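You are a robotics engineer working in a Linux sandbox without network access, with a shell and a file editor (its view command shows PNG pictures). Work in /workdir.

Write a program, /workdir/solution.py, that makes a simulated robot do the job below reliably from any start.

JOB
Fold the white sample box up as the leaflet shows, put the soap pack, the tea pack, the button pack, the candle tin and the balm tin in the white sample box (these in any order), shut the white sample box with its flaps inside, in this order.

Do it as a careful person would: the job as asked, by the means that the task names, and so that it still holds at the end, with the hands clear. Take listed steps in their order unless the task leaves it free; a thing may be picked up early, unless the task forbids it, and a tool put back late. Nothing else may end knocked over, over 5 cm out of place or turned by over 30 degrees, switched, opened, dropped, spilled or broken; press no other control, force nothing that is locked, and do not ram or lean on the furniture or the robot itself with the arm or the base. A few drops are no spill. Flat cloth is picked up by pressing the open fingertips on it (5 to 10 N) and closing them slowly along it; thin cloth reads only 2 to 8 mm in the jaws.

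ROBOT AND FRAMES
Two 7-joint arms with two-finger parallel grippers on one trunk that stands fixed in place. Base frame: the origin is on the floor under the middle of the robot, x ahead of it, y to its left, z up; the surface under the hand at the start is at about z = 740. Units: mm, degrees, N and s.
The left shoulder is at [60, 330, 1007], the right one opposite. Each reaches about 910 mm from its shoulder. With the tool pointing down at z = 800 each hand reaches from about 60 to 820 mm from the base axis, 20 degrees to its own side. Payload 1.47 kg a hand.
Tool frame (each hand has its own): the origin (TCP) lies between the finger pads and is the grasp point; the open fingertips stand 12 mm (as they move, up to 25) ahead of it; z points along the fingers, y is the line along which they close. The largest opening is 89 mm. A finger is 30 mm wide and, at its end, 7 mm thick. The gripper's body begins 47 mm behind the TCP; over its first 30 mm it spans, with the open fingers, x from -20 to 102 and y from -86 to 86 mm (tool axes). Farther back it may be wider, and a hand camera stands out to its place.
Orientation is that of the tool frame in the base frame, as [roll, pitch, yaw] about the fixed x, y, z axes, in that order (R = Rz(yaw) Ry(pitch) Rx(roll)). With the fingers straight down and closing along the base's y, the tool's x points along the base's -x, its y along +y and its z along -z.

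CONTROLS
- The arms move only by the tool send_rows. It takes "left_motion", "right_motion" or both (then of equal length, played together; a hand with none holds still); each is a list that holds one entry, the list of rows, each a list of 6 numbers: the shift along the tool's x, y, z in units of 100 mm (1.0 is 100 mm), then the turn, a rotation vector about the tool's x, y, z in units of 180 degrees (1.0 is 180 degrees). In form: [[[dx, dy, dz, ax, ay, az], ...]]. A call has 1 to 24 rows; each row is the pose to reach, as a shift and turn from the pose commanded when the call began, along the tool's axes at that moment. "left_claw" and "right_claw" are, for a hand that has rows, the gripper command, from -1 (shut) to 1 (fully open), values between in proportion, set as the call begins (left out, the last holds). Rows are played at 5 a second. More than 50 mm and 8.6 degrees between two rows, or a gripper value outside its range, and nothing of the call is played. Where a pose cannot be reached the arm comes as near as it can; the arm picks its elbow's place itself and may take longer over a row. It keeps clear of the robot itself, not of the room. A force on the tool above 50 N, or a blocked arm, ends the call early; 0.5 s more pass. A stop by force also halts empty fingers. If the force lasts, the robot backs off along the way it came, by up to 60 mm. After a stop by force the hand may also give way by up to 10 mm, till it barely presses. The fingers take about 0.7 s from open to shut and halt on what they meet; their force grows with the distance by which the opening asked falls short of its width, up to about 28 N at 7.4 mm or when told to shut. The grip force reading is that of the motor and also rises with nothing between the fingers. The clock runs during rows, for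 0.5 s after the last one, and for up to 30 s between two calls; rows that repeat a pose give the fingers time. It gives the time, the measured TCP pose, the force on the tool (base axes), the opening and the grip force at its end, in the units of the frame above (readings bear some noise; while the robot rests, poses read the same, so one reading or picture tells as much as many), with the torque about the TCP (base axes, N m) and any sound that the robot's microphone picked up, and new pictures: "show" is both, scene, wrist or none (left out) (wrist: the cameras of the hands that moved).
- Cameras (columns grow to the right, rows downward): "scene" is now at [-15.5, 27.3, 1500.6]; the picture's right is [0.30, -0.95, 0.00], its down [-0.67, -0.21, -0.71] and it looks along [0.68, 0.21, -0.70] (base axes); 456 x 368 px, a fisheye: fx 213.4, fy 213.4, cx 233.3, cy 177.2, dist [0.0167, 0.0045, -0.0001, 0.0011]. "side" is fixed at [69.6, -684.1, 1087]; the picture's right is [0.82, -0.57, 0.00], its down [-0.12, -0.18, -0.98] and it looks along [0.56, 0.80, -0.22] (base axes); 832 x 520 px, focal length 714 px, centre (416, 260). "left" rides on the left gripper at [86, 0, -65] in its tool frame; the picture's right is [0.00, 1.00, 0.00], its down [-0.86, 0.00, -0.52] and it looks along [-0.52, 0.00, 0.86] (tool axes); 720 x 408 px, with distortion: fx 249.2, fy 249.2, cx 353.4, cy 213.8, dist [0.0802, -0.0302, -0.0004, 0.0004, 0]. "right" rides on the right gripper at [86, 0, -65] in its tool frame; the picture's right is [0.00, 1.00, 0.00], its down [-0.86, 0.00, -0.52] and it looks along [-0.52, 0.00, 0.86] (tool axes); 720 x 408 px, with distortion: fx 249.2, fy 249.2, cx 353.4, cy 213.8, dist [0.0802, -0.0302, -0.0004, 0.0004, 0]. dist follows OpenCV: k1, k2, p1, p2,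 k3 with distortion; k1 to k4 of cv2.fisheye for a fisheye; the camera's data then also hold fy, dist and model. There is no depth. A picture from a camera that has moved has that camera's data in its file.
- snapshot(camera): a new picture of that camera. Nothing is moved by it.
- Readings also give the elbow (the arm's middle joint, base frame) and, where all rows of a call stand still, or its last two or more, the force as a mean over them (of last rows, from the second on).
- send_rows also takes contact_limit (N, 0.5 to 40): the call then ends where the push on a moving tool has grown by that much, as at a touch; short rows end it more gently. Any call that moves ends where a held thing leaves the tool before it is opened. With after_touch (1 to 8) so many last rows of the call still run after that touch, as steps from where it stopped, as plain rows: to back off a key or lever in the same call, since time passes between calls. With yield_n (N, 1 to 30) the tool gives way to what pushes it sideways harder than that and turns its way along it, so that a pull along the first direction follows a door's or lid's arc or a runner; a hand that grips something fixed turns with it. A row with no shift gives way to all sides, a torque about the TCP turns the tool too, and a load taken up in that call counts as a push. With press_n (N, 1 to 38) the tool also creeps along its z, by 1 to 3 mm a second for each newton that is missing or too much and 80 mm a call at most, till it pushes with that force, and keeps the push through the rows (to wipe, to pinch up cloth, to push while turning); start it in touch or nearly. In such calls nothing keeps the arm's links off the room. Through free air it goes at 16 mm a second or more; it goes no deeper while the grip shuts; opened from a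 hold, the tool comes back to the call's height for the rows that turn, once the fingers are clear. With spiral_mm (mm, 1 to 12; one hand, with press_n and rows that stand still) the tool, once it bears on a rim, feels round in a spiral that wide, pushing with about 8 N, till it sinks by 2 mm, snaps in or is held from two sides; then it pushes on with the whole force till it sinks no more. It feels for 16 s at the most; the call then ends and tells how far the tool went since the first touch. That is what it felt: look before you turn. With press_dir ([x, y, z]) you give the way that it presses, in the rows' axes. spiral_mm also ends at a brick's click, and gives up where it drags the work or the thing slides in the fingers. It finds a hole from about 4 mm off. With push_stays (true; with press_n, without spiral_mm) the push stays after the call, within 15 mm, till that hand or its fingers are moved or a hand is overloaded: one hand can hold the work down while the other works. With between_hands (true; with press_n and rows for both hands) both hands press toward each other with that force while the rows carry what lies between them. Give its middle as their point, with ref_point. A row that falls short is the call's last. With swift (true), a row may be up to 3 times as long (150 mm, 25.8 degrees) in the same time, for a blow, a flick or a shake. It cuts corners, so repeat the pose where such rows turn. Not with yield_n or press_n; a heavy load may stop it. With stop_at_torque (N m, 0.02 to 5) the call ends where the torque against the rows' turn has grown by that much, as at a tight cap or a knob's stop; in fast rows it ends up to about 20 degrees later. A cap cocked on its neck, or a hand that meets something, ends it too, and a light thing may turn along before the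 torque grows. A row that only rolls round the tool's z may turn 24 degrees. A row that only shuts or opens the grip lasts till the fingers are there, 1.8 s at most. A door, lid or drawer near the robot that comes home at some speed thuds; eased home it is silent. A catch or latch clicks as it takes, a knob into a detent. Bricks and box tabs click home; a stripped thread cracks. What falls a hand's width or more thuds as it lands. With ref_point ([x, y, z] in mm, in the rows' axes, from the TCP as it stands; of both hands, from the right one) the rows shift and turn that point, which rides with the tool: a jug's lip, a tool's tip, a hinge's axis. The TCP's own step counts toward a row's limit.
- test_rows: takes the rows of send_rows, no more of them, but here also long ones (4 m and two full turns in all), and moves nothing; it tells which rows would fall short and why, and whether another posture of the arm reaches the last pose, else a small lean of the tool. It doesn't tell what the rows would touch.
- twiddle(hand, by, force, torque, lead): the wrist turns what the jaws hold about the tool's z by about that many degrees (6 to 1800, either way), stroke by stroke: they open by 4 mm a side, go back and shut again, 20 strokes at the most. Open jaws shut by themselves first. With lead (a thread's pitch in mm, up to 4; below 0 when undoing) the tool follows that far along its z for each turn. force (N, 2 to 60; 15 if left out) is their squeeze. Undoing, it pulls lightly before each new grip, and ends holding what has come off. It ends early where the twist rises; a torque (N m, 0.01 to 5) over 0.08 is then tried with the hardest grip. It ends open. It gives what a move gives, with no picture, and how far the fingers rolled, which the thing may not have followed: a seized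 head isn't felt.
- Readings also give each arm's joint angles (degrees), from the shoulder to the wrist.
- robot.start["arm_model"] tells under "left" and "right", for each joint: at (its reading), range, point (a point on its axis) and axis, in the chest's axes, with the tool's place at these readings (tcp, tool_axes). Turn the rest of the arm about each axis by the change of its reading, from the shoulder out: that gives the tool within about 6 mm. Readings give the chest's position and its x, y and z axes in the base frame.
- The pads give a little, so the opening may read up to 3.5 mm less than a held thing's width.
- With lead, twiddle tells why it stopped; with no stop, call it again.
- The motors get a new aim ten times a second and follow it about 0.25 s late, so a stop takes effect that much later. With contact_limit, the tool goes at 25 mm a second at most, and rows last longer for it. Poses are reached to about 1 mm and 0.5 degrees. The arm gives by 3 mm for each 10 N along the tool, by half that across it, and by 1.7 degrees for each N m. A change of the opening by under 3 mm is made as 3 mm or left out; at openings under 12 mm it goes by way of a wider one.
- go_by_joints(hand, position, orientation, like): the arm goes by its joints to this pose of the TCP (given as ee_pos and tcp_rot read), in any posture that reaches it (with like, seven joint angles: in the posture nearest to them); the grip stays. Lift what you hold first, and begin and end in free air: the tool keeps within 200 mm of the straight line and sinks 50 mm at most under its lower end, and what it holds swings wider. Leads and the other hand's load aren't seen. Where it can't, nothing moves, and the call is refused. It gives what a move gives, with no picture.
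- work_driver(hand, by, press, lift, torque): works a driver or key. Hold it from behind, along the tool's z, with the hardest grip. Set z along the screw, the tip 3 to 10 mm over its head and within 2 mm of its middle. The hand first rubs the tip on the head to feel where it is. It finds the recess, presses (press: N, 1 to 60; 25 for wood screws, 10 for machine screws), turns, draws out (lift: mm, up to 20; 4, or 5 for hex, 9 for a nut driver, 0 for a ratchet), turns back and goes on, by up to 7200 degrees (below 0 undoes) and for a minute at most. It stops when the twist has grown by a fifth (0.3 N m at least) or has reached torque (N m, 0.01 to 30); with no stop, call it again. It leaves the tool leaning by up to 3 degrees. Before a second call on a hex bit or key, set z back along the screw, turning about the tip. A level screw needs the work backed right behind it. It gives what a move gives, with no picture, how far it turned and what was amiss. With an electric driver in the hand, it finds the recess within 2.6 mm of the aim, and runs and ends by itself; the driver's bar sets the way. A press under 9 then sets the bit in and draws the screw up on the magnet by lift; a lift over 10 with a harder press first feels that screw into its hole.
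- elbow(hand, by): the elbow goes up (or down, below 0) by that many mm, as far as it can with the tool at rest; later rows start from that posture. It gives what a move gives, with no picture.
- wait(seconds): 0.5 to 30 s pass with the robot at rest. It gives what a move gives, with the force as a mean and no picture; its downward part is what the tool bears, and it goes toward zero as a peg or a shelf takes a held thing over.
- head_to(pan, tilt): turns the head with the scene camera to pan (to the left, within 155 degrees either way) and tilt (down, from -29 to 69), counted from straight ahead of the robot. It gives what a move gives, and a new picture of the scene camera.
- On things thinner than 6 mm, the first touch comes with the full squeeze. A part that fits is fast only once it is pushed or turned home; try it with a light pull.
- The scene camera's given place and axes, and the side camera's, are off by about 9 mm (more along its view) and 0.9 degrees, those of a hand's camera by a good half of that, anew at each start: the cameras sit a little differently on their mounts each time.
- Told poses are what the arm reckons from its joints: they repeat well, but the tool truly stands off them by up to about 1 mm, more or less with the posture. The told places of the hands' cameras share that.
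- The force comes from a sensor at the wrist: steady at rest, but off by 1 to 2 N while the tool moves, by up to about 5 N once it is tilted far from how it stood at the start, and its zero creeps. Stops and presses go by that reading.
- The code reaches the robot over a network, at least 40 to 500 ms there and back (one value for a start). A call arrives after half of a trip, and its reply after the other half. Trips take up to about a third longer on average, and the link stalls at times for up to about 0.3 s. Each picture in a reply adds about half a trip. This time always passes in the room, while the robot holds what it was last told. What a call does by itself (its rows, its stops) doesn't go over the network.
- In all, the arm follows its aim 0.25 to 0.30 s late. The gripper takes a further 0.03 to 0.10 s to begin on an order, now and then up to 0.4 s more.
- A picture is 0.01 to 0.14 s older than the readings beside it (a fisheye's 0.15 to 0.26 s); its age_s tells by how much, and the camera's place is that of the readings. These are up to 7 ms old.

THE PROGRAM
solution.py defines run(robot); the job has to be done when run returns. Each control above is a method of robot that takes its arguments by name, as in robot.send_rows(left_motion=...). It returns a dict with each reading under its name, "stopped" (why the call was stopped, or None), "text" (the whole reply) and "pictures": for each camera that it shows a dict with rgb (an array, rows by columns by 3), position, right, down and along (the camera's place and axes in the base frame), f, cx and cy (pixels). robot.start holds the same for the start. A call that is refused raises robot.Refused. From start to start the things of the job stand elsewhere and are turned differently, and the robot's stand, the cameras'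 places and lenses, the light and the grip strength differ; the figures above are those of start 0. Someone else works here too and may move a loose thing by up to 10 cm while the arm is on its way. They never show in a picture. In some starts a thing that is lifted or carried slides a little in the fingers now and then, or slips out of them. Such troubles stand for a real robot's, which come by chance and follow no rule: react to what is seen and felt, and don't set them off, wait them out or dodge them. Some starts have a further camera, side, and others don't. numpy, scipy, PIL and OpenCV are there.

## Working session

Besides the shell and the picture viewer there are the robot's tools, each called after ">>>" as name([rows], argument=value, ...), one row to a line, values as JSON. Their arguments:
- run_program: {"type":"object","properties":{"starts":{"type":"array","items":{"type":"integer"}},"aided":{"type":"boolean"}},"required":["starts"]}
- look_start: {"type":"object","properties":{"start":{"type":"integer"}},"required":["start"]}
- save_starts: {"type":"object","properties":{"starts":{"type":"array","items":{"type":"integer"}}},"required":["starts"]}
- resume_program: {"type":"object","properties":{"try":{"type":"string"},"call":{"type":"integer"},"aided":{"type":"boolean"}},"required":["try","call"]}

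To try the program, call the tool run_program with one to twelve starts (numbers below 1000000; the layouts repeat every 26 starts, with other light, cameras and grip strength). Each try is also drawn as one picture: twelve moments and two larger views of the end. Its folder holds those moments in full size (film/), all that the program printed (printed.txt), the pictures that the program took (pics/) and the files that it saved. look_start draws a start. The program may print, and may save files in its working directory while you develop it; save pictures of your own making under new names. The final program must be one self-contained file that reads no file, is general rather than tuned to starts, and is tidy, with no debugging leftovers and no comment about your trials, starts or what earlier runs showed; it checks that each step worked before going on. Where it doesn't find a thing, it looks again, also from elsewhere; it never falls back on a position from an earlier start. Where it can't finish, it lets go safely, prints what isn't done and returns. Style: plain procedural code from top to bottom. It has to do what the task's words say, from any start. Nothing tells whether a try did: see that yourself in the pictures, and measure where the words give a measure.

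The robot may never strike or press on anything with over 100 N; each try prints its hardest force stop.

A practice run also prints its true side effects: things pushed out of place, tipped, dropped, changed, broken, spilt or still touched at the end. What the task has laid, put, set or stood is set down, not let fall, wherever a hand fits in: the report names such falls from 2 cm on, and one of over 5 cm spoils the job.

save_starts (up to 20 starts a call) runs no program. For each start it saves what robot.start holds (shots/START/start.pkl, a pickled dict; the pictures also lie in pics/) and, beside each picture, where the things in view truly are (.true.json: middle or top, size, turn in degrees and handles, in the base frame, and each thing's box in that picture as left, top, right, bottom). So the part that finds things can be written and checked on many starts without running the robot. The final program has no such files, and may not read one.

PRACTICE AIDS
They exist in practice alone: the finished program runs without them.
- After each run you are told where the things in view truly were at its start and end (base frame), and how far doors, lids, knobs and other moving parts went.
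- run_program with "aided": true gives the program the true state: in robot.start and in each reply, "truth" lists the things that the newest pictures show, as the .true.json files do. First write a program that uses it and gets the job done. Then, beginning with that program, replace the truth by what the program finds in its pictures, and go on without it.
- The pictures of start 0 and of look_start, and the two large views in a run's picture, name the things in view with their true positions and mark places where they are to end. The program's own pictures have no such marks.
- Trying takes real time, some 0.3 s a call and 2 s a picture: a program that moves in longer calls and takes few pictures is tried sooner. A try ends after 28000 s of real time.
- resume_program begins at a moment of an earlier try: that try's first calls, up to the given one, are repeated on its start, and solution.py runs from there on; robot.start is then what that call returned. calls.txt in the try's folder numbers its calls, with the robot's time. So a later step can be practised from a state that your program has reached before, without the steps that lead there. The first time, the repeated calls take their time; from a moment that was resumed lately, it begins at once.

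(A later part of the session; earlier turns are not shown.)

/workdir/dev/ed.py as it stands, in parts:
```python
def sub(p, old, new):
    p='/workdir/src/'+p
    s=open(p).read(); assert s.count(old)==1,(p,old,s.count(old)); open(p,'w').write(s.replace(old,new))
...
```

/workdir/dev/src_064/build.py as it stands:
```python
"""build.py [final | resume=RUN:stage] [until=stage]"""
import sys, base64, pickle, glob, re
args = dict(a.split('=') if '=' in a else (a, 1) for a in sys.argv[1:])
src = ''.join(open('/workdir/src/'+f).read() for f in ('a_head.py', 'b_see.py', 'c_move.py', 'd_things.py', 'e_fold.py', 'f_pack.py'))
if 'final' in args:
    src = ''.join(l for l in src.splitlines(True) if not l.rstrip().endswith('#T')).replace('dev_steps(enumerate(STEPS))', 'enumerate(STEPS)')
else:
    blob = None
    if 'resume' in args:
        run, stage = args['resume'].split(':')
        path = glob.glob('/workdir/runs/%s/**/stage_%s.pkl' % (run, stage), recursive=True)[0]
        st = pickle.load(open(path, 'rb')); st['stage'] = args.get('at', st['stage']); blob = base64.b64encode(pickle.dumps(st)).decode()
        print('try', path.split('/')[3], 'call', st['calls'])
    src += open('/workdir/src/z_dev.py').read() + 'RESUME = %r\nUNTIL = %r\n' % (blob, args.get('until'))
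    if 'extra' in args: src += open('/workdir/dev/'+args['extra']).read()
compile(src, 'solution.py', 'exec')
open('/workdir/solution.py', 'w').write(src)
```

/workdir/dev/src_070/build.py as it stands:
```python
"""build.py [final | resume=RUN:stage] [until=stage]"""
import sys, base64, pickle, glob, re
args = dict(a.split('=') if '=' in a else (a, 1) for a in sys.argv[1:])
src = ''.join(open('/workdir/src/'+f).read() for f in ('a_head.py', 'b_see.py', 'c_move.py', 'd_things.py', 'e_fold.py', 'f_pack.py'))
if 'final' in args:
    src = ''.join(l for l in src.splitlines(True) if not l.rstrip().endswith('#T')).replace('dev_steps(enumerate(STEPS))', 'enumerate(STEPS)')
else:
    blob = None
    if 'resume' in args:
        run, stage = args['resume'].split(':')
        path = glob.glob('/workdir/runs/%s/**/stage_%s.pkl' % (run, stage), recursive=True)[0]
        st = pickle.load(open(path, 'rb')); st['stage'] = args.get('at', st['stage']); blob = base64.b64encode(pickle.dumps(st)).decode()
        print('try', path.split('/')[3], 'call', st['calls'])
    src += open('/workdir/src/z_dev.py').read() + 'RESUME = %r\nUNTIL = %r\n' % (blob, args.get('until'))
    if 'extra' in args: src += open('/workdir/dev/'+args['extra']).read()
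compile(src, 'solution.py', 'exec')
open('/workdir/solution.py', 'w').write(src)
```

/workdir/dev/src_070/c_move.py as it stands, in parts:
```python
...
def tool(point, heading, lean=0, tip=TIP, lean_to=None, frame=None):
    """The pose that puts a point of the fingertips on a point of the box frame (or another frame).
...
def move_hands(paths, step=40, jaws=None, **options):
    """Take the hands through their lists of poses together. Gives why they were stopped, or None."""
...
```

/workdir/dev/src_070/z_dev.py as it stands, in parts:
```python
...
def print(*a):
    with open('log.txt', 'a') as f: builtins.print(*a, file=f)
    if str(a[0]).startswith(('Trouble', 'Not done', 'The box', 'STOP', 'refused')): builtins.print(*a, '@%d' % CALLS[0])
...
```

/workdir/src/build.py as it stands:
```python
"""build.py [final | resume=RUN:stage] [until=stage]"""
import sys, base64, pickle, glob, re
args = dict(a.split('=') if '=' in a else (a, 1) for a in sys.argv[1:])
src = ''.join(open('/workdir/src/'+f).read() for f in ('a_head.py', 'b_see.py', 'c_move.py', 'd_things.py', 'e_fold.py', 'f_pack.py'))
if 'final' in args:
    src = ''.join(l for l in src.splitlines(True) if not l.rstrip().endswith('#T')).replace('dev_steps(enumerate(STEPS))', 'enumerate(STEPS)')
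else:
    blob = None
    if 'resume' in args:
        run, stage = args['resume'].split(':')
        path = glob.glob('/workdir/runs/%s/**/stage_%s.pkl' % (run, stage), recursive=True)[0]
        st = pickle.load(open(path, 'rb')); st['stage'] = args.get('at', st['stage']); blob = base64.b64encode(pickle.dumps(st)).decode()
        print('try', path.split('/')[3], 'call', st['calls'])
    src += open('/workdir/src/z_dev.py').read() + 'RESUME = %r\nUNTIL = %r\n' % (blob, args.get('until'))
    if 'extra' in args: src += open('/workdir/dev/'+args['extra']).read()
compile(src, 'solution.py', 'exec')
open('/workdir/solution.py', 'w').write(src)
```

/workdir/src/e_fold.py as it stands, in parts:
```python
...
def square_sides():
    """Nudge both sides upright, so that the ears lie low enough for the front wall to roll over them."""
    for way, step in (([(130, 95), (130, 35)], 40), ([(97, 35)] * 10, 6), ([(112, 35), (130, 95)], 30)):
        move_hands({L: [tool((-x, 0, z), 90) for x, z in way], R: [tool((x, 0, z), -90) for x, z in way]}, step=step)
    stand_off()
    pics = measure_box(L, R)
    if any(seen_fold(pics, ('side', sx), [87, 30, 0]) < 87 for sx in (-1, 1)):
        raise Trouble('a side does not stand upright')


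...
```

```bash
cd /workdir/runs; grep -n -B8 -A6 "STOP @158" 078_start49/log.txt; sed -n 150,162p 078_start49/calls.txt | cut -c1-330; echo; grep -n -B8 -A6 "STOP @93" 078_start52/log.txt;  sed -n 85,97p 078_start52/calls.txt | cut -c1-330; echo; grep -n -B10 -A6 "Trouble" 078_start46/log.txt
```

```text
51-  seen ('side', 1) [     0.  -5275. -15192.]
52-  lifted r [159.1   0.7  11.4] F[-0. -0. -0.] l [-58.7   0.3   2.8] F[ 1.  3. 31.] 
53-  good 2.61
54-  over r [68.3 -0.5 27.6] F[ 5. -2.  7.] RS=145 RF=-23 RB=-23
55-box [483.4  33.3  -4.9] 0.94 err [-0.6 -0.7  0.1] RS=86 RF=-11 RB=-11 @150
56-  seen ('side', 1) [     0.  -5230. -15060.]
57-  good 0.68
58-  touched l [-159.4   -0.3   -0.3] F[-0.  1.  3.] 
59:STOP @158 stopped in row 3 (left hand): the force on the tool passed its limit at 50 N (the readings are from after the 
60-Trouble: a hand ran into something
61-box [484.4  31.8  -4.9] 1.00 err [ 0.4 -1.2  0.1]  @168
62-box [484.5  32.5  -4.9] 0.99 err [ 0.5 -0.5  0.1]  @174
63-  good 1.15
64-  touched l [-159.7   -0.8   -0.1] F[-2.  1.  4.] 
65-  leant l [-154.8   -1.5   -0.1] F[-13.   1.   9.] 
150 315.1 s snapshot
151 317.9 s send_rows
152 319.6 s send_rows
153 321.6 s send_rows
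154 323.0 s send_rows
155 324.2 s send_rows
156 326.2 s send_rows
157 327.6 s send_rows
158 328.9 s send_rows
159 330.5 s send_rows
160 334.1 s send_rows
161 335.8 s send_rows
162 339.4 s send_rows

30-  set down 5.49 [-0.1  0.2  1.4]
31-candle [ 567.2 -398.2    1.6] 1.00 err [ 1.2  1.8 -0. ] @76
32-balm t [ 687.4 -398.3   11.2] 1.00 err [ 0.4  0.7 -0. ] @76
33-soap p [ 469.1 -398.6   10.8] 1.00 err [ 2.1  1.4 -0.2] @76
34-tea pa [ 370.4 -399.1   40.3] 1.00 err [2.4 2.9 1.3] @76
35-button [ 688.5 -299.4   -4.5] 1.00 err [0.5 0.6 2.5] @76
36-== bring_blank @76 t=127 cpu 10
37-box [417.8 171.4   1.3] 1.00 err [ 0.8 -1.6 -0.7]  @87
38:STOP @93 stopped in row 14 (left hand): the force on the tool passed its limit at 50 N (the readings are from after the
39-Trouble: a hand ran into something
40-lost [458.3 134.1  15.9] 0.26
41-box [456.6  91.7   2. ] 1.00 err [ 0.6 -1.3 -0. ]  @103
42-box [483.6  23.2   2. ] 1.00 err [ 0.6 -0.8  0. ]  @115
43-== calibrate @115 t=198 cpu 13
44-box [483.4  23.1   2.1] 1.00 err [ 0.4 -0.9  0.1]  @132
85 148.9 s send_rows
86 152.1 s send_rows
87 152.1 s snapshot
88 153.9 s send_rows
89 155.3 s send_rows
90 157.0 s send_rows
91 158.2 s send_rows
92 159.8 s send_rows
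93 163.0 s send_rows
94 165.2 s send_rows
95 166.2 s send_rows
96 167.6 s send_rows
97 171.0 s send_rows

74-box [477.4  23.3   4. ] 0.99 err [-0.6 -1.7 -0. ] LB=90 @215
75-  seen ('ear', -1, 1) [    0.  -525. -2352. -3616.]
76-  ear r [-56.6 -45.2  16.4] F[ 1. -0. -0.] l [55.7 40.2  2.3] F[-1. -1. 20.] 
77-box [476.3  25.2   4.1] 0.99 err [-0.7 -1.8  0.1] LF=89 @228
78-  seen ('ear', -1, -1) [    0.  -801. -2765. -4435.]
79-  ear r [ 55.5 -45.4  16.6] F[-0. -1.  0.] l [-57.2  41.    2.5] F[-0. -1. 19.] 
80-box [475.5  26.9   3.9] 0.99 err [-0.5 -1.1 -0.1] RF=87 @241
81-  seen ('ear', 1, -1) [    0.  -732. -2632. -4342.]
82-== square_sides @241 t=479 cpu 25
83-miss @242 left 60.7 0.2 [-96.  -0. 141. 136.   0.  44. 140.] ['left hand out of reach, approached as far as the arm can: row 5 (row 5: the arm would meet the other arm; short by 14.0 mm and 0.0 degrees)']
84:Trouble: the left hand cannot get where it has to
85-box [475.5  27.1   4. ] 0.99 err [-0.5 -0.9 -0. ]  @252
86-box [475.6  26.8   3.4] 0.99 err [-0.4 -2.2 -0.6]  @258
87-  seen ('side', -1) [     0.  -9731. -11318.]
88-  seen ('side', 1) [     0.  -9434. -11808.]
89-== fold_front @258 t=510 cpu 26
90-  good 0.22
```

```bash
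cd /workdir/runs; ls 078_start52 078_start52/pics | head -40; cat ../dev/tools.py | head -60; ls ../dev
```

```text
078_start52:
calls.txt
film
film.png
log.txt
pics
printed.txt
solution.py
stage_bring_blank.pkl
stage_calibrate.pkl
stage_clear_the_ground.pkl
stage_end.pkl
stage_fold_ears.pkl
stage_fold_front.pkl
stage_fold_lid_flaps.pkl
stage_fold_sides.pkl
stage_look_round.pkl
stage_pack.pkl
stage_raise_back.pkl
stage_shut.pkl
stage_square_sides.pkl
stage_tray_to_the_right.pkl

078_start52/pics:
000_left.json
000_left.png
000_right.json
000_right.png
000_scene.json
000_scene.png
000_side.json
000_side.png
001_left.json
001_left.png
002_right.json
002_right.png
009_right.json
009_right.png
010_scene.json
010_scene.png
import numpy as np, cv2, json
def load(png):
    c=json.load(open(png[:-4]+'.json')); c={k:(np.array(v) if isinstance(v,list) else v) for k,v in c.items()}
    c['rgb']=cv2.imread(png)[:,:,::-1].copy(); return c
def project(c,P):
    P=np.asarray(P,float)-c['position']
    x,y,z=P@c['right'],P@c['down'],P@c['along']
    m=c.get('model'); fy=c.get('fy',c['f'])
    if m=='fisheye':
        r=np.hypot(x,y)+1e-9; t=np.arctan2(r,z); k=c['dist']
        td=t*(1+k[0]*t**2+k[1]*t**4+k[2]*t**6+k[3]*t**8); u,v=x/r*td,y/r*td
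    else:
        z=np.maximum(z,1e-3); u,v=x/z,y/z
        if m=='radial':
            k1,k2,p1,p2,k3=c['dist']; r2=u*u+v*v; bad=r2>3.0; g=1+k1*r2+k2*r2*r2+k3*r2**3
            u,v=u*g+2*p1*u*v+p2*(r2+2*u*u), v*g+p1*(r2+2*v*v)+2*p2*u*v
            u=np.where(bad,1e3,u)
    return np.stack([c['cx']+c['f']*u,c['cy']+fy*v],-1)
def ortho(c,org,yaw,xr,yr,z,res):
    xs=np.arange(xr[0],xr[1],res); ys=np.arange(yr[1],yr[0],-res); X,Y=np.meshgrid(xs,ys)
    a=np.radians(yaw); P=np.stack([org[0]+X*np.cos(a)-Y*np.sin(a),org[1]+X*np.sin(a)+Y*np.cos(a),np.full_like(X,z)],-1)
    uv=project(c,P).astype('float32'); return cv2.remap(c['rgb'],uv[...,0],uv[...,1],cv2.INTER_CUBIC)
def bright(im,top=235):
    im=im.astype(float); im=im/np.percentile(im,99.5); return np.clip(np.clip(im,0,2)**0.8*top,0,255).astype('uint8')
def save(name,rgb): cv2.imwrite('/workdir/v/'+name+'.png',np.ascontiguousarray(rgb[:,:,::-1]))
e1.py
e2.py
e3.py
e4.py
e5.py
ed.py
fitc.py
kin.py
lib.py
lib0.py
m1.py
m2.py
m3.py
m4.py
mont.py
off.py
probe.py
src_064
src_070
st1.py
t1.py
t2.py
t3.py
t4.py
t5.py
t6.py
t7.py
t8.py
tools.py
x_block.py
x_drop.py
x_dropa.py
x_dropb.py
x_ear.py
x_hold.py
x_lock.py
x_scoop.py
```

```bash
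cd /workdir/runs; grep -l "passed its limit" */log.txt */printed.txt 2>/dev/null | while read f; do echo "$f: $(grep -B2 'passed its limit' $f | cut -c1-110 | tr '\n' '|')"; done | tail -40; ls | wc -l
```

```text
060_start17/log.txt: == look_round @0 t=0 cpu 1|STOP @8 stopped in row 2 (right hand): the force on the tool passed its limit at 50 N (the readings are from a|
062_start14/log.txt: balm t [ 688.8 -301.3   11.5] 1.00 err [-0.2 -2.3 -0. ] @80|== bring_blank @80 t=140 cpu 8|STOP @86 stopped in row 4 (left hand): the force on the tool passed its limit at 50 N (the readings are from a|--|box [507.   21.2   6.6] 0.98 err [-5.   1.2 -0.4]  @196|box [479.5  21.8   7. ] 1.00 err [-4.5  1.8  0. ]  @203|STOP @207 stopped in row 5 (left hand): the force on the tool passed its limit at 50 N (the readings are from |
078_start49/log.txt:   good 0.68|  touched l [-159.4   -0.3   -0.3] F[-0.  1.  3.] |STOP @158 stopped in row 3 (left hand): the force on the tool passed its limit at 50 N (the readings are from |
078_start52/log.txt: == bring_blank @76 t=127 cpu 10|box [417.8 171.4   1.3] 1.00 err [ 0.8 -1.6 -0.7]  @87|STOP @93 stopped in row 14 (left hand): the force on the tool passed its limit at 50 N (the readings are from |
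024_start4/printed.txt: ear | LS=80 RS=81 RF=144 LB=92 RB=86 | box [ 1. -3.  1.] -1 tilt 0 ?LF,LID,LW,RW,FL l [-55.   39.5   2.3] F[-0|free | LS=80 RS=81 RF=85 LB=92 RB=86 | box [ 1. -3.  1.] -1 tilt 0 ?LF,LID,LW,RW,FL |stopped: stopped in row 3 (right hand): the force on the tool passed its limit at 50 N (the readings are from |stopped: stopped in row 7 (right hand): the force on the tool passed its limit at 55 N (the readings are from |ear | LS=90 RS=81 LF=-8 RF=85 LB=92 RB=86 FW=1 BW=-1 | box [9. 3. 3.] 0 tilt 1 ?IW,LID,LW,RW,FL l [55.9 39.4  |stopped: stopped in row 3 (right hand): the force on the tool passed its limit at 50 N (the readings are from |
040_start2/printed.txt: miss @184 right 3.7 0.1 [ 20.  25.  17. 108.  12.  38.  28.] |box [455.6  58.   -1.6] 0.95 err [-0.4 -2.  -0.6] LS=89 LF=-20 LB=-20 @186|STOP @192 stopped in row 3 (left hand): the force on the tool passed its limit at 50 N (the readings are from |
041_start2/printed.txt:   seen ('ear', -1, -1) [    0.  -976.  -887. -2222.]|== square_sides @224 t=499 cpu 3|STOP @225 stopped in row 5 (left hand): the force on the tool passed its limit at 61 N (the readings are from |  square l [-7.2 40.8 94.1] F[ 1.  1. -0.] r [-13.5 -50.3  94.5] F[-1. -4.  0.] |STOP @226 stopped in row 9 (left hand): the force on the tool passed its limit at 60 N (the readings are from |  square l [-14.8  47.8  73.5] F[2. 1. 1.] r [-13.3 -36.6  73.2] F[-1.  1. -0.] |STOP @227 stopped in row 3 (left hand): the force on the tool passed its limit at 62 N (the readings are from |
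060_start17/printed.txt: STOP @8 stopped in row 2 (right hand): the force on the tool passed its limit at 50 N (the readings are from a|
062_start14/printed.txt: STOP @86 stopped in row 4 (left hand): the force on the tool passed its limit at 50 N (the readings are from a|Trouble: a hand ran into something @86|STOP @207 stopped in row 5 (left hand): the force on the tool passed its limit at 50 N (the readings are from |
072_start44/printed.txt: head pan, tilt: [-18.0, 57.5]|stops so far: 1, the hardest at 50 N|stopped in row 4 (left hand): the force on the tool passed its limit at 50 N (the readings are from after the |
078_start49/printed.txt: STOP @158 stopped in row 3 (left hand): the force on the tool passed its limit at 50 N (the readings are from |
078_start52/printed.txt: STOP @93 stopped in row 14 (left hand): the force on the tool passed its limit at 50 N (the readings are from |
140
```

```bash
cd /workdir/src; cat > ../dev/x_verbose.py <<'E'

_act = act
def act(control, **a):
    r = _act(control, **a)
    hands = [h for h in (L, R) if h + '_motion' in a or a.get('hand') == h]
    for h in hands:
        print('   @%d' % CALLS[0], control, h, len(a.get(h + '_motion', [[]])[0]), {k: np.round(v, 2) for k, v in a.items() if 'motion' not in k and k != 'hand' and k not in ('like', 'position', 'orientation')}, np.array(r[h + '_ee_pos']), np.array(r[h + '_tcp_rot']), 'F', np.array(r[h + '_force']), 'J', np.array(r[h + '_joint angles']).round(), 'E', np.array(r[h + '_elbow']).round())
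    if r['stopped']: print(r['text'])
    return r
E
python3 build.py resume=078_start52:bring_blank until=bring_blank extra=x_verbose.py
```

```text
try 078_start52 call 76
```

>>> resume_program(try="078_start52", call=76, aided=true)

```text
start 52: the program ran to its end; ended at 166 s after 20 calls; force stops 0; side effects: none; picture: runs/079_start52/film.png
truly, at the start (base frame, mm): white sample box middle [523.0, 194.0, 741.0], turned 32.0 degrees; soap pack middle [717.0, -232.0, 749.0], turned 29.0 degrees; white sample box inside top [522.0, 196.0, 743.0], turned 32.0 degrees; tea pack middle [599.0, -151.0, 749.0], turned 70.0 degrees; button pack middle [734.0, -95.0, 748.0], turned -170.0 degrees; candle tin middle [638.0, -11.0, 749.0], turned -125.0 degrees; balm tin middle [478.0, -43.0, 749.0], turned -56.0 degrees; white sample box left side middle [427.0, 134.0, 741.0], turned to -0.0 degrees (shut 90.0, open 0.0); white sample box left back ear middle [373.0, 222.0, 741.0], turned to 0.0 degrees (shut 90.0, open 0.0); white sample box left front ear middle [481.0, 47.0, 741.0], turned to -0.0 degrees (shut 90.0, open 0.0); white sample box back wall middle [468.0, 282.0, 741.0], turned to -0.0 degrees (shut 90.0, open 0.0); white sample box front wall middle [577.0, 107.0, 741.0], turned to -0.0 degrees (shut 90.0, open 0.0); white sample box wall top middle [593.0, 81.0, 741.0], turned to -0.0 degrees (shut 90.0, open 0.0); white sample box inner wall middle [609.0, 56.0, 741.0], turned to -0.0 degrees (shut 90.0, open 0.0); white sample box left lid wing middle [328.0, 314.0, 741.0], turned to 0.0 degrees (shut 90.0, open 0.0); white sample box right side middle [619.0, 254.0, 741.0], turned to -0.0 degrees (shut 90.0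, open 0.0)
truly, at the end (base frame, mm): white sample box middle [479.0, 37.0, 741.0], turned 2.0 degrees; soap pack middle [467.0, -400.0, 749.0], turned 11.0 degrees; white sample box inside top [479.0, 38.0, 743.0], turned 2.0 degrees; tea pack middle [368.0, -402.0, 749.0], turned 39.0 degrees; button pack middle [688.0, -300.0, 748.0], turned 173.0 degrees; candle tin middle [566.0, -400.0, 749.0], turned -161.0 degrees; balm tin middle [687.0, -399.0, 749.0], turned -97.0 degrees; white sample box right side middle [592.0, 41.0, 742.0], turned to 0.2 degrees (shut 90.0, open 0.0); white sample box front wall middle [482.0, -66.0, 742.0], turned to 0.0 degrees (shut 90.0, open 0.0); white sample box back wall middle [475.0, 140.0, 742.0], turned to 0.0 degrees (shut 90.0, open 0.0); white sample box wall top middle [484.0, -96.0, 742.0], turned to 0.0 degrees (shut 90.0, open 0.0); white sample box left side middle [365.0, 33.0, 742.0], turned to 0.2 degrees (shut 90.0, open 0.0); white sample box right front ear middle [595.0, -62.0, 742.0], turned to 0.3 degrees (shut 90.0, open 0.0); white sample box right back ear middle [588.0, 143.0, 742.0], turned to 0.2 degrees (shut 90.0, open 0.0); white sample box inner wall middle [485.0, -126.0, 742.0], turned to 0.0 degrees (shut 90.0, open 0.0); white sample box left front ear middle [369.0, -70.0, 742.0], turned to 0.0 degrees (shut 90.0, open 0.0)
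truly, parts that move: white sample box left side turns from 90 (shut) to 0 (open) degrees: -0 at the start, -0 to 0.2 on the way, 0.2 at the end; white sample box left back ear turns from 90 (shut) to 0 (open) degrees: 0 at the start, 0 to 0.2 on the way, 0.2 at the end; white sample box left front ear turns from 90 (shut) to 0 (open) degrees: -0 at the start, -0 to -0 on the way, 0 at the end; white sample box back wall turns from 90 (shut) to 0 (open) degrees: -0 at the start, -0 to -0 on the way, 0 at the end; white sample box front wall turns from 90 (shut) to 0 (open) degrees: -0 at the start, -0 to -0 on the way, 0 at the end; white sample box wall top turns from 90 (shut) to 0 (open) degrees: -0 at the start, -0 to -0 on the way, 0 at the end; white sample box inner wall turns from 90 (shut) to 0 (open) degrees: -0 at the start, -0 to -0 on the way, 0 at the end; white sample box left lid wing turns from 90 (shut) to 0 (open) degrees: 0 at the start, 0 to 0 on the way, 0 at the end
The box is folded, packed and shut. @96
```

```bash
cd /workdir/runs; cat 079_start52/log.txt | cut -c1-260
```

```text
== bring_blank @76 t=127 cpu 1
   @77 send_rows right 2 {} [ 560.  -369.9 1024.3] [-180.     0.   -89.9] F [0.1 0.1 0.5] J [ -6.   4.   2. 102.  -0.  73.  85.] E [ 135. -337. 1295.]
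   @78 go_by_joints right 0 {} [ 519.9 -299.7 1024.5] [-179.9    0.   -89.8] F [0.4 0.7 0.8] J [ -2.  -4.   5. 111.   0.  72.  93.] E [  94. -326. 1303.]
   @79 send_rows left 11 {} [697.2 112.6 865.3] [180.   -0.3  31.9] F [-0.3  0.4  0. ] J [21. 47. -3. 65.  2. 68. 50.] E [ 295.  244. 1168.]
   @80 send_rows left 4 {'left_claw': np.float64(-1.0)} [697.8 112.7 769.3] [-179.9    0.3   31.7] F [-0.2  0.2  0.4] J [20. 54. -3. 68.  3. 58. 49.] E [ 313.  238. 1135.]
   @81 send_rows left 8 {'contact_limit': np.int64(2)} [698.1 112.5 764.5] [-179.9    0.2   31.7] F [-0.3  0.6  0.6] J [20. 55. -3. 68.  3. 57. 49.] E [ 314.  238. 1133.]
time_s: 135.4
left_ee_pos: [698.1, 112.5, 764.5]
left_tcp_rot: [-179.9, 0.2, 31.7]
left_force: [-0.3, 0.6, 0.6]
left_torque: [-0.07, -0.02, 0.0]
left_gripper_width: 0.0
left_finger_force: 22.6
left_joint angles: [20.5, 54.8, -2.8, 68.2, 2.8, 57.3, 49.1]
left_elbow: [313.9, 237.8, 1133.0]
right_ee_pos: [519.9, -299.8, 1024.3]
right_tcp_rot: [-180.0, 0.0, -89.9]
right_force: [0.0, 0.3, 0.3]
right_torque: [-0.04, 0.0, -0.01]
right_gripper_width: 43.6
right_finger_force: 0.0
right_joint angles: [-1.8, -3.4, 5.4, 111.3, 0.4, 72.1, 93.3]
right_elbow: [95.0, -326.0, 1303.1]
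left joints allow a turn about the tool's z of: [250.0, -140.0]
chest position: [-0.0, 0.1, 1006.9]
chest axes: [[1.0, 0.0, 0.0], [0.0, 1.0, 0.0], [0.0, 0.0, 1.0]]
head pan, tilt: [-23.3, 68.8]
stopped in row 6 (left hand): the force on the tool changed by as much as was asked; the commanded pose now lies on the row's line, as far along as the tool got
   @82 send_rows left 3 {'press_n': np.float64(3.0), 'press_dir': array([0., 0., 1.])} [698.3 112.3 764.5] [-179.9    0.2   31.8] F [-1.9  0.9  3.5] J [20. 55. -3. 68.  3. 57. 49.] E [ 314.  238. 1133.]
   @83 send_rows left 12 {'press_n': np.float64(3.0), 'press_dir': array([0., 0., 1.]), 'contact_limit': np.int64(15)} [617.5  44.5 764.7] [179.9  -0.1  15.5] F [1.  1.5 2.2] J [26. 44.  1. 87. -1. 48. 43.] E [ 276.  221. 1180.]
   @84 send_rows left 12 {'press_n': np.float64(3.0), 'press_dir': array([0., 0., 1.]), 'contact_limit': np.int64(15)} [520.4   1.7 764.5] [180.   -0.1  -1.3] F [1.7 0.4 3.4] J [ 31.  34.   5. 105.  -4.  41.  37.] E [ 236.  219. 1220.]
   @85 send_rows left 3 {} [520.5   2.3 822.8] [-180.    -0.1   -1.2] F [-0.3  0.2  0.1] J [ 30.  28.   6. 104.  -4.  48.  37.] E [ 215.  233. 1242.]
   @86 send_rows left 13 {} [439.2 175.1 983.7] [-179.9   -0.3  -90. ] F [ 0.   0.2 -0.1] J [ 16. -12.   6. 127.   2.  65. -69.] E [  48.  328. 1304.]
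box [418.1 172.6   0.9] 1.00 err [ 0.1 -2.4 -0.1]  @87
   @88 send_rows left 5 {} [416.6 232.7 864.3] [179.9  -0.2 -90. ] F [-0.1 -0.1  0. ] J [ 13. -10.   2. 146.   1.  44. -76.] E [  60.  328. 1305.]
   @89 send_rows left 4 {'left_claw': np.float64(-1.0)} [417.2 232.8 773.3] [179.8   0.5 -90. ] F [-0.1  0.1 -0.1] J [ 13.   5.   2. 150.  -1.  26. -74.] E [ 134.  311. 1295.]
   @90 send_rows left 8 {'contact_limit': np.int64(2)} [417.1 232.9 767.6] [179.8   0.4 -90. ] F [0.1 0.4 0.5] J [ 13.   6.   2. 150.  -2.  25. -74.] E [ 139.  310. 1293.]
time_s: 155.6
left_ee_pos: [417.1, 232.9, 767.6]
left_tcp_rot: [179.8, 0.4, -90.0]
left_force: [0.1, 0.4, 0.5]
left_torque: [-0.06, 0.0, 0.0]
left_gripper_width: 0.0
left_finger_force: 22.1
left_joint angles: [12.8, 5.8, 2.5, 149.5, -1.5, 25.0, -73.5]
left_elbow: [139.1, 310.0, 1293.3]
right_ee_pos: [519.9, -299.8, 1024.3]
right_tcp_rot: [-180.0, 0.0, -89.9]
right_force: [0.3, 0.3, 0.3]
right_torque: [-0.04, 0.04, -0.01]
right_gripper_width: 43.6
right_finger_force: 0.1
right_joint angles: [-1.8, -3.4, 5.4, 111.3, 0.4, 72.1, 93.3]
right_elbow: [95.0, -326.0, 1303.1]
left joints allow a turn about the tool's z of: [100.0, -250.0]
chest position: [-0.0, 0.1, 1006.9]
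chest axes: [[1.0, 0.0, 0.0], [0.0, 1.0, 0.0], [0.0, 0.0, 1.0]]
head pan, tilt: [-23.3, 68.8]
stopped in row 6 (left hand): the force on the tool changed by as much as was asked; the commanded pose now lies on the row's line, as far along as the tool got
   @91 send_rows left 3 {'press_n': np.float64(3.0), 'press_dir': array([ 0., -0.,  1.])} [417.2 232.9 767.4] [179.8   0.4 -90.1] F [-1.7  1.   4.9] J [ 13.   6.   2. 150.  -1.  25. -74.] E [ 139.  310. 1293.]
   @92 send_rows left 5 {'press_n': np.float64(12.0), 'press_dir': array([ 0., -0.,  1.])} [417.4 232.8 767.2] [179.9   0.3 -90.1] F [-4.3  1.9 12.3] J [ 13.   6.   2. 149.  -1.  25. -74.] E [ 140.  310. 1293.]
   @93 send_rows left 21 {'press_n': np.float64(12.0), 'press_dir': array([ 0., -0.,  1.])} [488.2  62.2 767.3] [180.    0.3 -90.1] F [-0.7  3.9 11.7] J [ 25.  25.   7. 120.  -6.  35. -54.] E [ 212.  251. 1251.]
   @94 send_rows left 3 {} [487.4  63.1 819.4] [179.9   0.4 -90. ] F [-0.1  0.3  0. ] J [ 24.  18.   8. 120.  -4.  43. -55.] E [ 187.  265. 1268.]
   @95 send_rows left 6 {} [497.8  34.1 984.2] [179.9  -0.1 -90. ] F [-0.2  0.1  0. ] J [ 25.  11.  10. 101.  -2.  68. -55.] E [ 152.  278. 1285.]
box [478.7  35.1   1.9] 1.00 err [-0.3 -1.9 -0.1]  @96
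== end @96 t=166 cpu 1
The box is folded, packed and shut.
```

```bash
cd /workdir; cat > solution.py <<'E'
def run(robot):
    t = robot.start['text']
    print('\n'.join(l for l in t.split('\n') if not l.startswith(('right', 'chest', 'head'))))
E
```

```text
(no output)
```

>>> resume_program(try="078_start52", call=93)

```text
start 52: the program ran to its end; ended at 163 s after 0 calls; force stops 1, the hardest at 50 N; side effects: sample box is still touched; picture: runs/080_start52/film.png
truly, at the start (base frame, mm): white sample box middle [523.0, 194.0, 741.0], turned 32.0 degrees; soap pack middle [717.0, -232.0, 749.0], turned 29.0 degrees; white sample box inside top [522.0, 196.0, 743.0], turned 32.0 degrees; tea pack middle [599.0, -151.0, 749.0], turned 70.0 degrees; button pack middle [734.0, -95.0, 748.0], turned -170.0 degrees; candle tin middle [638.0, -11.0, 749.0], turned -125.0 degrees; balm tin middle [478.0, -43.0, 749.0], turned -56.0 degrees; white sample box left side middle [427.0, 134.0, 741.0], turned to -0.0 degrees (shut 90.0, open 0.0); white sample box left back ear middle [373.0, 222.0, 741.0], turned to 0.0 degrees (shut 90.0, open 0.0); white sample box left front ear middle [481.0, 47.0, 741.0], turned to -0.0 degrees (shut 90.0, open 0.0); white sample box back wall middle [468.0, 282.0, 741.0], turned to -0.0 degrees (shut 90.0, open 0.0); white sample box front wall middle [577.0, 107.0, 741.0], turned to -0.0 degrees (shut 90.0, open 0.0); white sample box wall top middle [593.0, 81.0, 741.0], turned to -0.0 degrees (shut 90.0, open 0.0); white sample box inner wall middle [609.0, 56.0, 741.0], turned to -0.0 degrees (shut 90.0, open 0.0); white sample box left lid wing middle [328.0, 314.0, 741.0], turned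 to 0.0 degrees (shut 90.0, open 0.0); white sample box right side middle [619.0, 254.0, 741.0], turned to -0.0 degrees (shut 90.0, open 0.0)
truly, at the end (base frame, mm): white sample box middle [455.0, 93.0, 741.0], turned 2.0 degrees; soap pack middle [467.0, -400.0, 749.0], turned 11.0 degrees; white sample box inside top [455.0, 95.0, 743.0], turned 2.0 degrees; tea pack middle [368.0, -402.0, 749.0], turned 39.0 degrees; button pack middle [688.0, -300.0, 748.0], turned 173.0 degrees; candle tin middle [566.0, -400.0, 749.0], turned -161.0 degrees; balm tin middle [687.0, -399.0, 749.0], turned -97.0 degrees; white sample box back wall middle [451.0, 196.0, 742.0], turned to 0.0 degrees (shut 90.0, open 0.0); white sample box right side middle [568.0, 97.0, 742.0], turned to 0.3 degrees (shut 90.0, open 0.0); white sample box left side middle [342.0, 89.0, 742.0], turned to 0.2 degrees (shut 90.0, open 0.0); white sample box right back ear middle [564.0, 200.0, 742.0], turned to 0.2 degrees (shut 90.0, open 0.0); white sample box left back ear middle [338.0, 192.0, 742.0], turned to 0.3 degrees (shut 90.0, open 0.0); white sample box front wall middle [459.0, -10.0, 742.0], turned to 0.2 degrees (shut 90.0, open 0.0); white sample box lid middle [448.0, 294.0, 742.0], turned to -0.0 degrees (shut 90.0, open 0.0); white sample box wall top middle [460.0, -40.0, 742.0], turned to -0.0 degrees (shut 90.0, open 0.0); white sample box right front ear middle [572.0, -5.0, 742.0], turned to -0.0 degrees (shut 90.0, open 0.0)
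truly, parts that move: white sample box left side turns from 90 (shut) to 0 (open) degrees: -0 at the start, -0 to 0.2 on the way, 0.2 at the end; white sample box left back ear turns from 90 (shut) to 0 (open) degrees: 0 at the start, 0 to 0.3 on the way, 0.3 at the end; white sample box left front ear turns from 90 (shut) to 0 (open) degrees: -0 at the start, -0 to -0 on the way, 0 at the end; white sample box back wall turns from 90 (shut) to 0 (open) degrees: -0 at the start, -0 to -0 on the way, 0 at the end; white sample box front wall turns from 90 (shut) to 0 (open) degrees: -0 at the start, -0 to 0.2 on the way, 0.2 at the end; white sample box wall top turns from 90 (shut) to 0 (open) degrees: -0 at the start, -0 to -0 on the way, -0 at the end; white sample box inner wall turns from 90 (shut) to 0 (open) degrees: -0 at the start, -0 to -0 on the way, 0 at the end; white sample box left lid wing turns from 90 (shut) to 0 (open) degrees: 0 at the start, 0 to 0 on the way, 0 at the end
time_s: 163.0
left_ee_pos: [456.1, 137.5, 767.3]
left_tcp_rot: [179.8, 0.1, -90.0]
left_force: [-1.0, 0.8, 2.3]
left_torque: [-0.05, 0.01, -0.02]
left_gripper_width: 0.0
left_finger_force: 22.2
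left_joint angles: [20.2, 15.8, 5.5, 134.9, -2.9, 29.7, -62.0]
left_elbow: [180.2, 280.1, 1275.1]
left joints allow a turn about the tool's z of: [150.0, -280.0]
stops so far: 1, the hardest at 50 N
stopped in row 14 (left hand): the force on the tool passed its limit at 50 N (the readings are from after the stop); the commanded pose is now the measured one
```

```bash
cd /workdir/runs; grep -H -E "^(miss|gap|Trouble|lost|refused)" 06[4-9]*/log.txt 07*/log.txt 2>/dev/null | grep -v -E "^07[1-7]" | cut -c1-230 | tail -60
```

```text
078_start52/log.txt:gap 120 @371
078_start52/log.txt:gap 120 @373
078_start52/log.txt:gap 124 @507
078_start52/log.txt:gap 123 @509
078_start52/log.txt:gap 123 @511
078_start53/log.txt:miss @296 right 5.4 0.3 [-116.  -43.  139.   85.   52.   71.    8.] []
078_start53/log.txt:gap 124 @309
078_start53/log.txt:gap 124 @312
078_start53/log.txt:miss @313 left 4.5 0.4 [ 111.  -30.  -86.  144.  -25.   33. -136.] []
078_start53/log.txt:miss @333 right 7.1 0.1 [-78. -39. 106. 119.  66.  59.  83.] []
078_start53/log.txt:gap 121 @342
078_start53/log.txt:gap 121 @344
078_start53/log.txt:gap 124 @478
078_start53/log.txt:gap 123 @480
078_start53/log.txt:gap 123 @482
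078_start54/log.txt:gap 125 @280
078_start54/log.txt:miss @297 right 4.3 0.1 [-88. -28. 120. 122.  33.  48.  12.] []
078_start54/log.txt:gap 124 @339
078_start54/log.txt:gap 124 @342
078_start54/log.txt:miss @343 left 4.5 0.5 [ 112.  -30.  -86.  143.  -25.   33. -135.] []
078_start54/log.txt:miss @363 right 7.0 0.2 [-77. -41. 104. 119.  68.  61.  82.] []
078_start54/log.txt:gap 122 @372
078_start54/log.txt:gap 122 @374
078_start54/log.txt:gap 124 @508
078_start54/log.txt:gap 123 @510
078_start54/log.txt:gap 123 @512
078_start55/log.txt:miss @284 right 4.3 0.3 [-92. -28. 124. 121.  32.  47.  14.] []
078_start55/log.txt:miss @313 right 5.9 0.1 [-116.  -44.  138.   84.   53.   72.    8.] []
078_start55/log.txt:gap 123 @326
078_start55/log.txt:gap 123 @329
078_start55/log.txt:miss @330 left 4.0 0.4 [ 112.  -29.  -86.  143.  -24.   33. -136.] []
078_start55/log.txt:miss @350 right 6.8 0.1 [-78. -38. 106. 119.  66.  58.  84.] []
078_start55/log.txt:gap 121 @359
078_start55/log.txt:gap 122 @361
078_start55/log.txt:gap 123 @495
078_start55/log.txt:gap 123 @497
078_start55/log.txt:gap 124 @499
078_start56/log.txt:gap 125 @264
078_start56/log.txt:miss @281 right 5.7 0.4 [-81. -36. 110. 122.  44.  53.  11.] []
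078_start56/log.txt:miss @310 right 6.4 0.3 [-111.  -48.  129.   84.   60.   76.    6.] []
078_start56/log.txt:gap 123 @323
078_start56/log.txt:gap 123 @326
078_start56/log.txt:miss @327 left 4.3 0.1 [ 112.  -31.  -86.  143.  -26.   34. -135.] []
078_start56/log.txt:miss @347 right 7.5 0.1 [-76. -45. 102. 118.  71.  64.  82.] []
078_start56/log.txt:gap 122 @356
078_start56/log.txt:gap 122 @358
078_start56/log.txt:gap 124 @492
078_start56/log.txt:gap 123 @494
078_start56/log.txt:gap 124 @496
078_start57/log.txt:miss @322 right 5.3 0.0 [-81. -35. 111. 122.  43.  52.  10.] []
078_start57/log.txt:miss @351 right 5.6 0.4 [-111.  -48.  129.   84.   59.   76.    6.] []
078_start57/log.txt:miss @368 right 6.5 0.2 [-110.  -48.  128.   85.   60.   76.    5.] []
078_start57/log.txt:gap 125 @381
078_start57/log.txt:gap 125 @384
078_start57/log.txt:miss @405 right 8.5 0.2 [-75. -45. 100. 120.  72.  64.  81.] []
078_start57/log.txt:gap 122 @414
078_start57/log.txt:gap 123 @416
078_start57/log.txt:gap 124 @550
078_start57/log.txt:gap 123 @552
078_start57/log.txt:gap 123 @554
```

View /workdir/runs/078_start53/film.png

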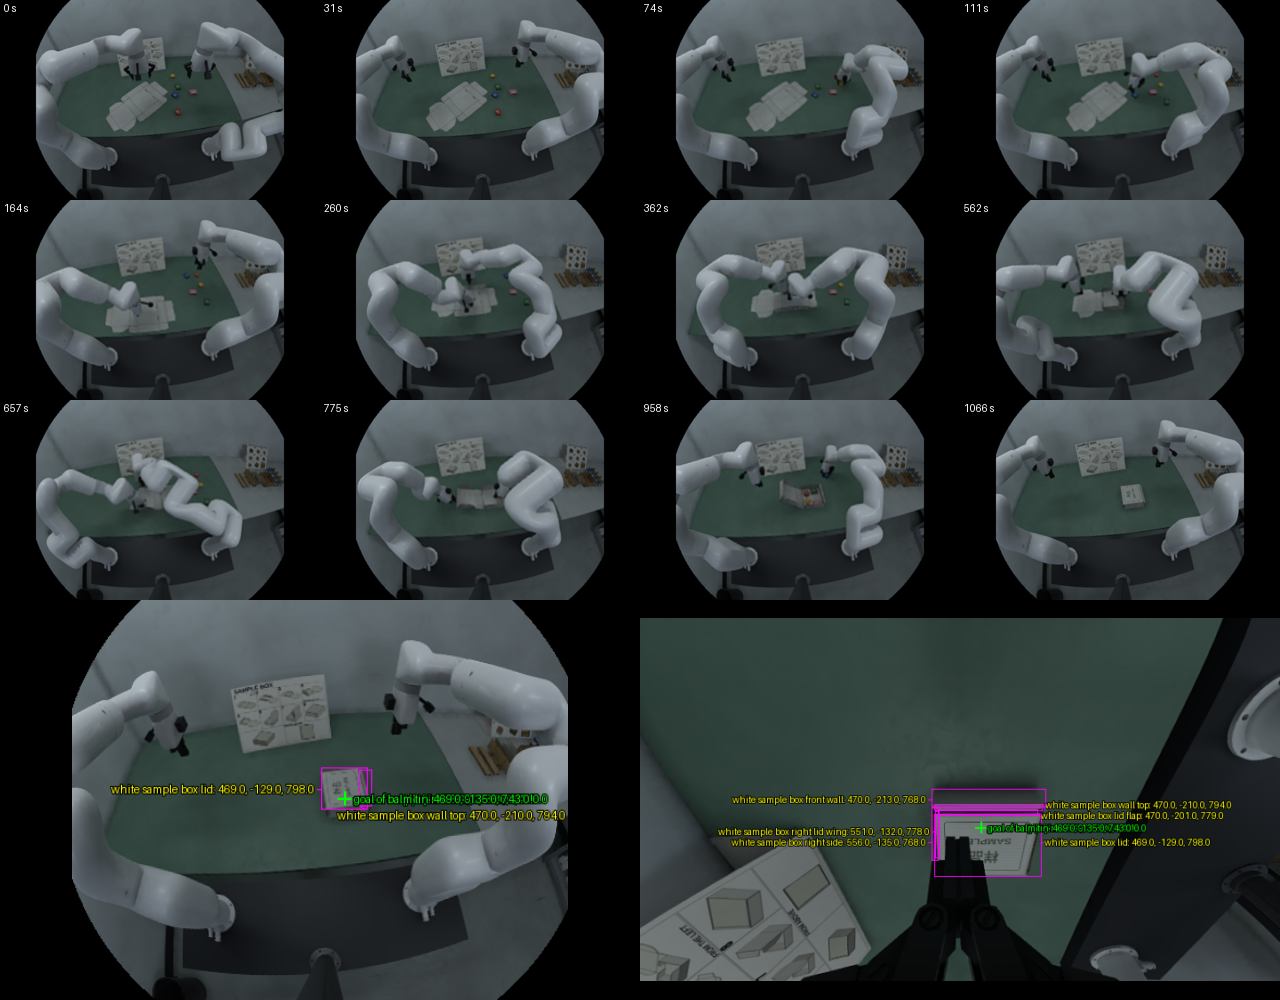

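```bash
cd /workdir; ls v | head -80; ls; ls start0 start0/pics
```

```text
a.png
all.png
leaf0.png
left0.png
m.png
m1.png
o.png
scene0.png
side0.png
dev
pics
runs
shots
solution.py
src
start0
v
start0:
pics

start0/pics:
000_left.json
000_left.png
000_right.json
000_right.png
000_scene.json
000_scene.png
000_side.json
000_side.png
```

View /workdir/v/leaf0.png

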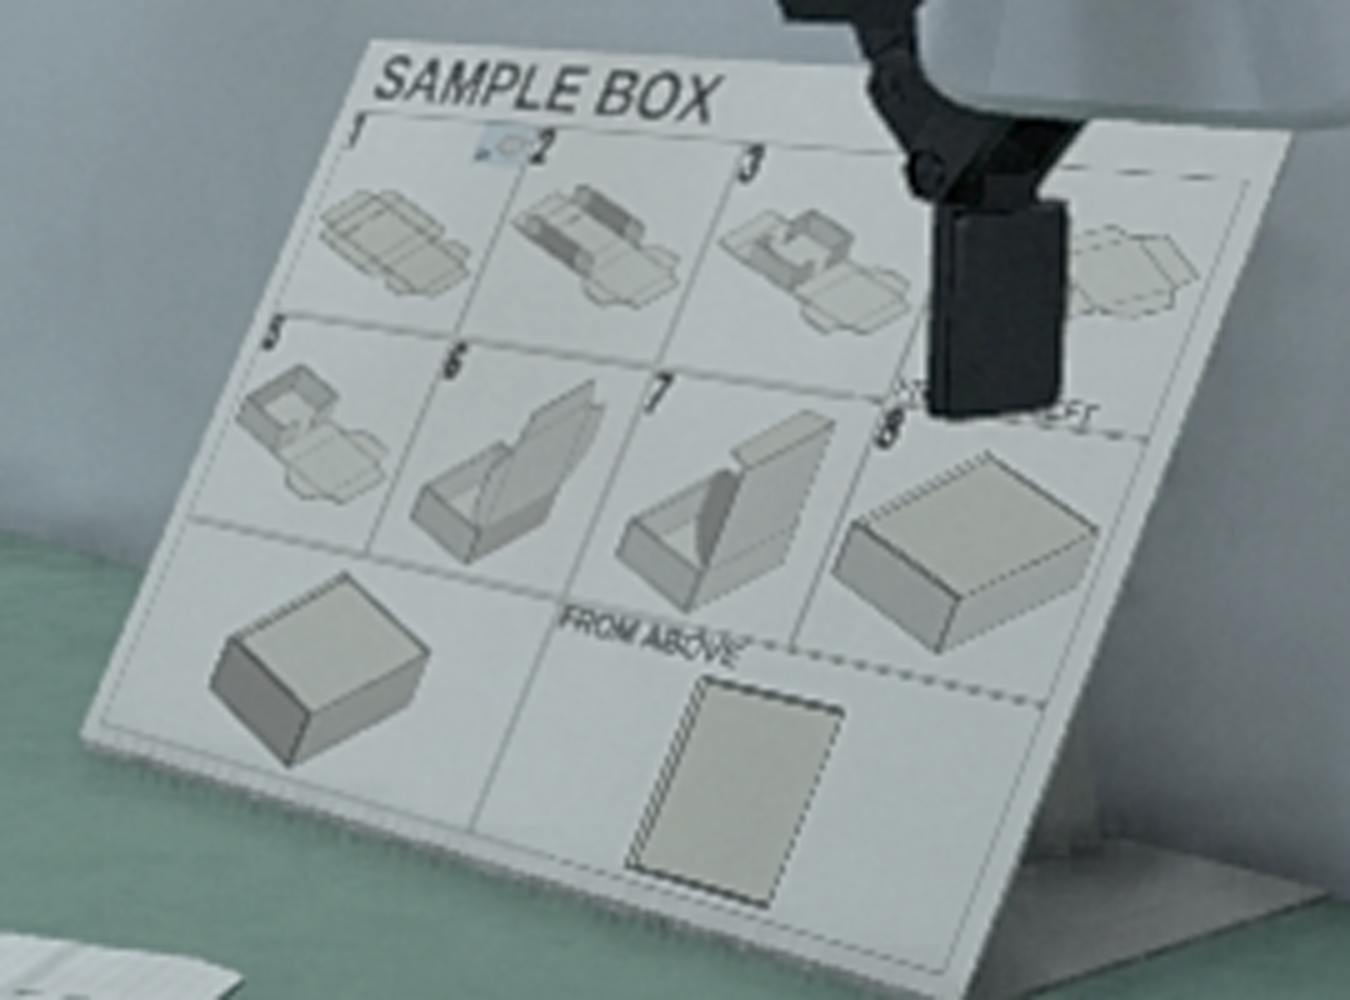

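```bash
cd /workdir/src; python3 - <<'E'
import sys; sys.path.insert(0,'../dev')
from ed import *
sub('e_fold.py', """        move_hands({L: [tool((-x, 0, z), 90) for x, z in way], R: [tool((x, 0, z), -90) for x, z in way]}, step=step)
""", """        move_hands({L: [tool((-x, 12, z), 90) for x, z in way], R: [tool((x, -12, z), -90) for x, z in way]}, step=step)
""")
E
awk 'length>120{print FILENAME": "FNR}' a_head.py b_see.py c_move.py d_things.py e_fold.py f_pack.py; python3 build.py resume=071_start40:pack extra=x_dropb.py
```

```text
try 071_start40 call 400
```

>>> resume_program(try="071_start40", call=400, aided=true)

```text
start 40: the program ran to its end; ended at 1041 s after 169 calls; force stops 0; side effects: none; picture: runs/081_start40/film.png
truly, at the start (base frame, mm): white sample box middle [556.0, 205.0, 741.0], turned 22.0 degrees; soap pack middle [476.0, -149.0, 749.0], turned -93.0 degrees; white sample box inside top [556.0, 206.0, 743.0], turned 22.0 degrees; tea pack middle [551.0, -76.0, 749.0], turned -80.0 degrees; button pack middle [422.0, -25.0, 748.0], turned -128.0 degrees; candle tin middle [785.0, -98.0, 749.0], turned -62.0 degrees; balm tin middle [370.0, -113.0, 749.0], turned 70.0 degrees; white sample box left side middle [451.0, 163.0, 741.0], turned to -0.0 degrees (shut 90.0, open 0.0); white sample box left front ear middle [490.0, 68.0, 741.0], turned to -0.0 degrees (shut 90.0, open 0.0); white sample box left back ear middle [413.0, 258.0, 741.0], turned to 0.0 degrees (shut 90.0, open 0.0); white sample box front wall middle [595.0, 109.0, 741.0], turned to -0.0 degrees (shut 90.0, open 0.0); white sample box back wall middle [518.0, 301.0, 741.0], turned to -0.0 degrees (shut 90.0, open 0.0); white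 sample box wall top middle [606.0, 81.0, 741.0], turned to -0.0 degrees (shut 90.0, open 0.0); white sample box left lid wing middle [385.0, 357.0, 741.0], turned to 0.0 degrees (shut 90.0, open 0.0); white sample box inner wall middle [617.0, 54.0, 741.0], turned to -0.0 degrees (shut 90.0, open 0.0); white sample box lid middle [482.0, 392.0, 741.0], turned to 0.0 degrees (shut 90.0, open 0.0)
truly, at the end (base frame, mm): white sample box middle [573.0, -66.0, 741.0], turned -89.0 degrees; soap pack middle [691.0, -402.0, 749.0], turned -123.0 degrees; white sample box inside top [575.0, -66.0, 743.0], turned -89.0 degrees; tea pack middle [570.0, -304.0, 749.0], turned -104.0 degrees; button pack middle [572.0, -399.0, 748.0], turned -176.0 degrees; candle tin middle [608.0, -32.0, 752.0], turned -151.0 degrees; balm tin middle [500.0, -99.0, 805.0], turned -58.0 degrees; white sample box right side middle [574.0, -153.0, 768.0], turned to 89.1 degrees (shut 90.0, open 0.0); white sample box right lid wing middle [738.0, -146.0, 838.0], turned to 90.9 degrees (shut 90.0, open 0.0); white sample box wall top middle [500.0, -67.0, 795.0], turned to 88.6 degrees (shut 90.0, open 0.0); white sample box right back ear middle [648.0, -123.0, 768.0], turned to 88.8 degrees (shut 90.0, open 0.0); white sample box inner wall middle [504.0, -67.0, 769.0], turned to 90.7 degrees (shut 90.0, open 0.0); white sample box front wall middle [496.0, -67.0, 768.0], turned to 89.5 degrees (shut 90.0, open 0.0); white sample box back wall middle [671.0, -65.0, 758.0], turned to 39.0 degrees (shut 90.0, open 0.0); white sample box lid flap middle [790.0, -63.0, 883.0], turned to 83.5 degrees (shut 90.0, open 0.0); white sample box lid middle [747.0, -64.0, 820.0], turned to -0.1 degrees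 (shut 90.0, open 0.0)
truly, parts that move: white sample box left side turns from 90 (shut) to 0 (open) degrees: -0 at the start, -0 to 89.1 on the way, 89.1 at the end; white sample box left front ear turns from 90 (shut) to 0 (open) degrees: -0 at the start, -0 to -0 on the way, -0 at the end; white sample box left back ear turns from 90 (shut) to 0 (open) degrees: 0 at the start, 0 to 89.1 on the way, 88.7 at the end; white sample box front wall turns from 90 (shut) to 0 (open) degrees: -0 at the start, -0 to 89.5 on the way, 89.5 at the end; white sample box back wall turns from 90 (shut) to 0 (open) degrees: -0 at the start, -0 to 41.7 on the way, 39 at the end; white sample box wall top turns from 90 (shut) to 0 (open) degrees: -0 at the start, -0 to 88.8 on the way, 88.6 at the end; white sample box left lid wing turns from 90 (shut) to 0 (open) degrees: 0 at the start, 0 to 89.1 on the way, 89.1 at the end; white sample box inner wall turns from 90 (shut) to 0 (open) degrees: -0 at the start, -0 to 90.8 on the way, 90.7 at the end
Trouble: the box is not to be seen @531
Trouble: the box is not to be seen @548
Trouble: the box is not to be seen @565
Not done: packing the five things, shutting the box @569
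```

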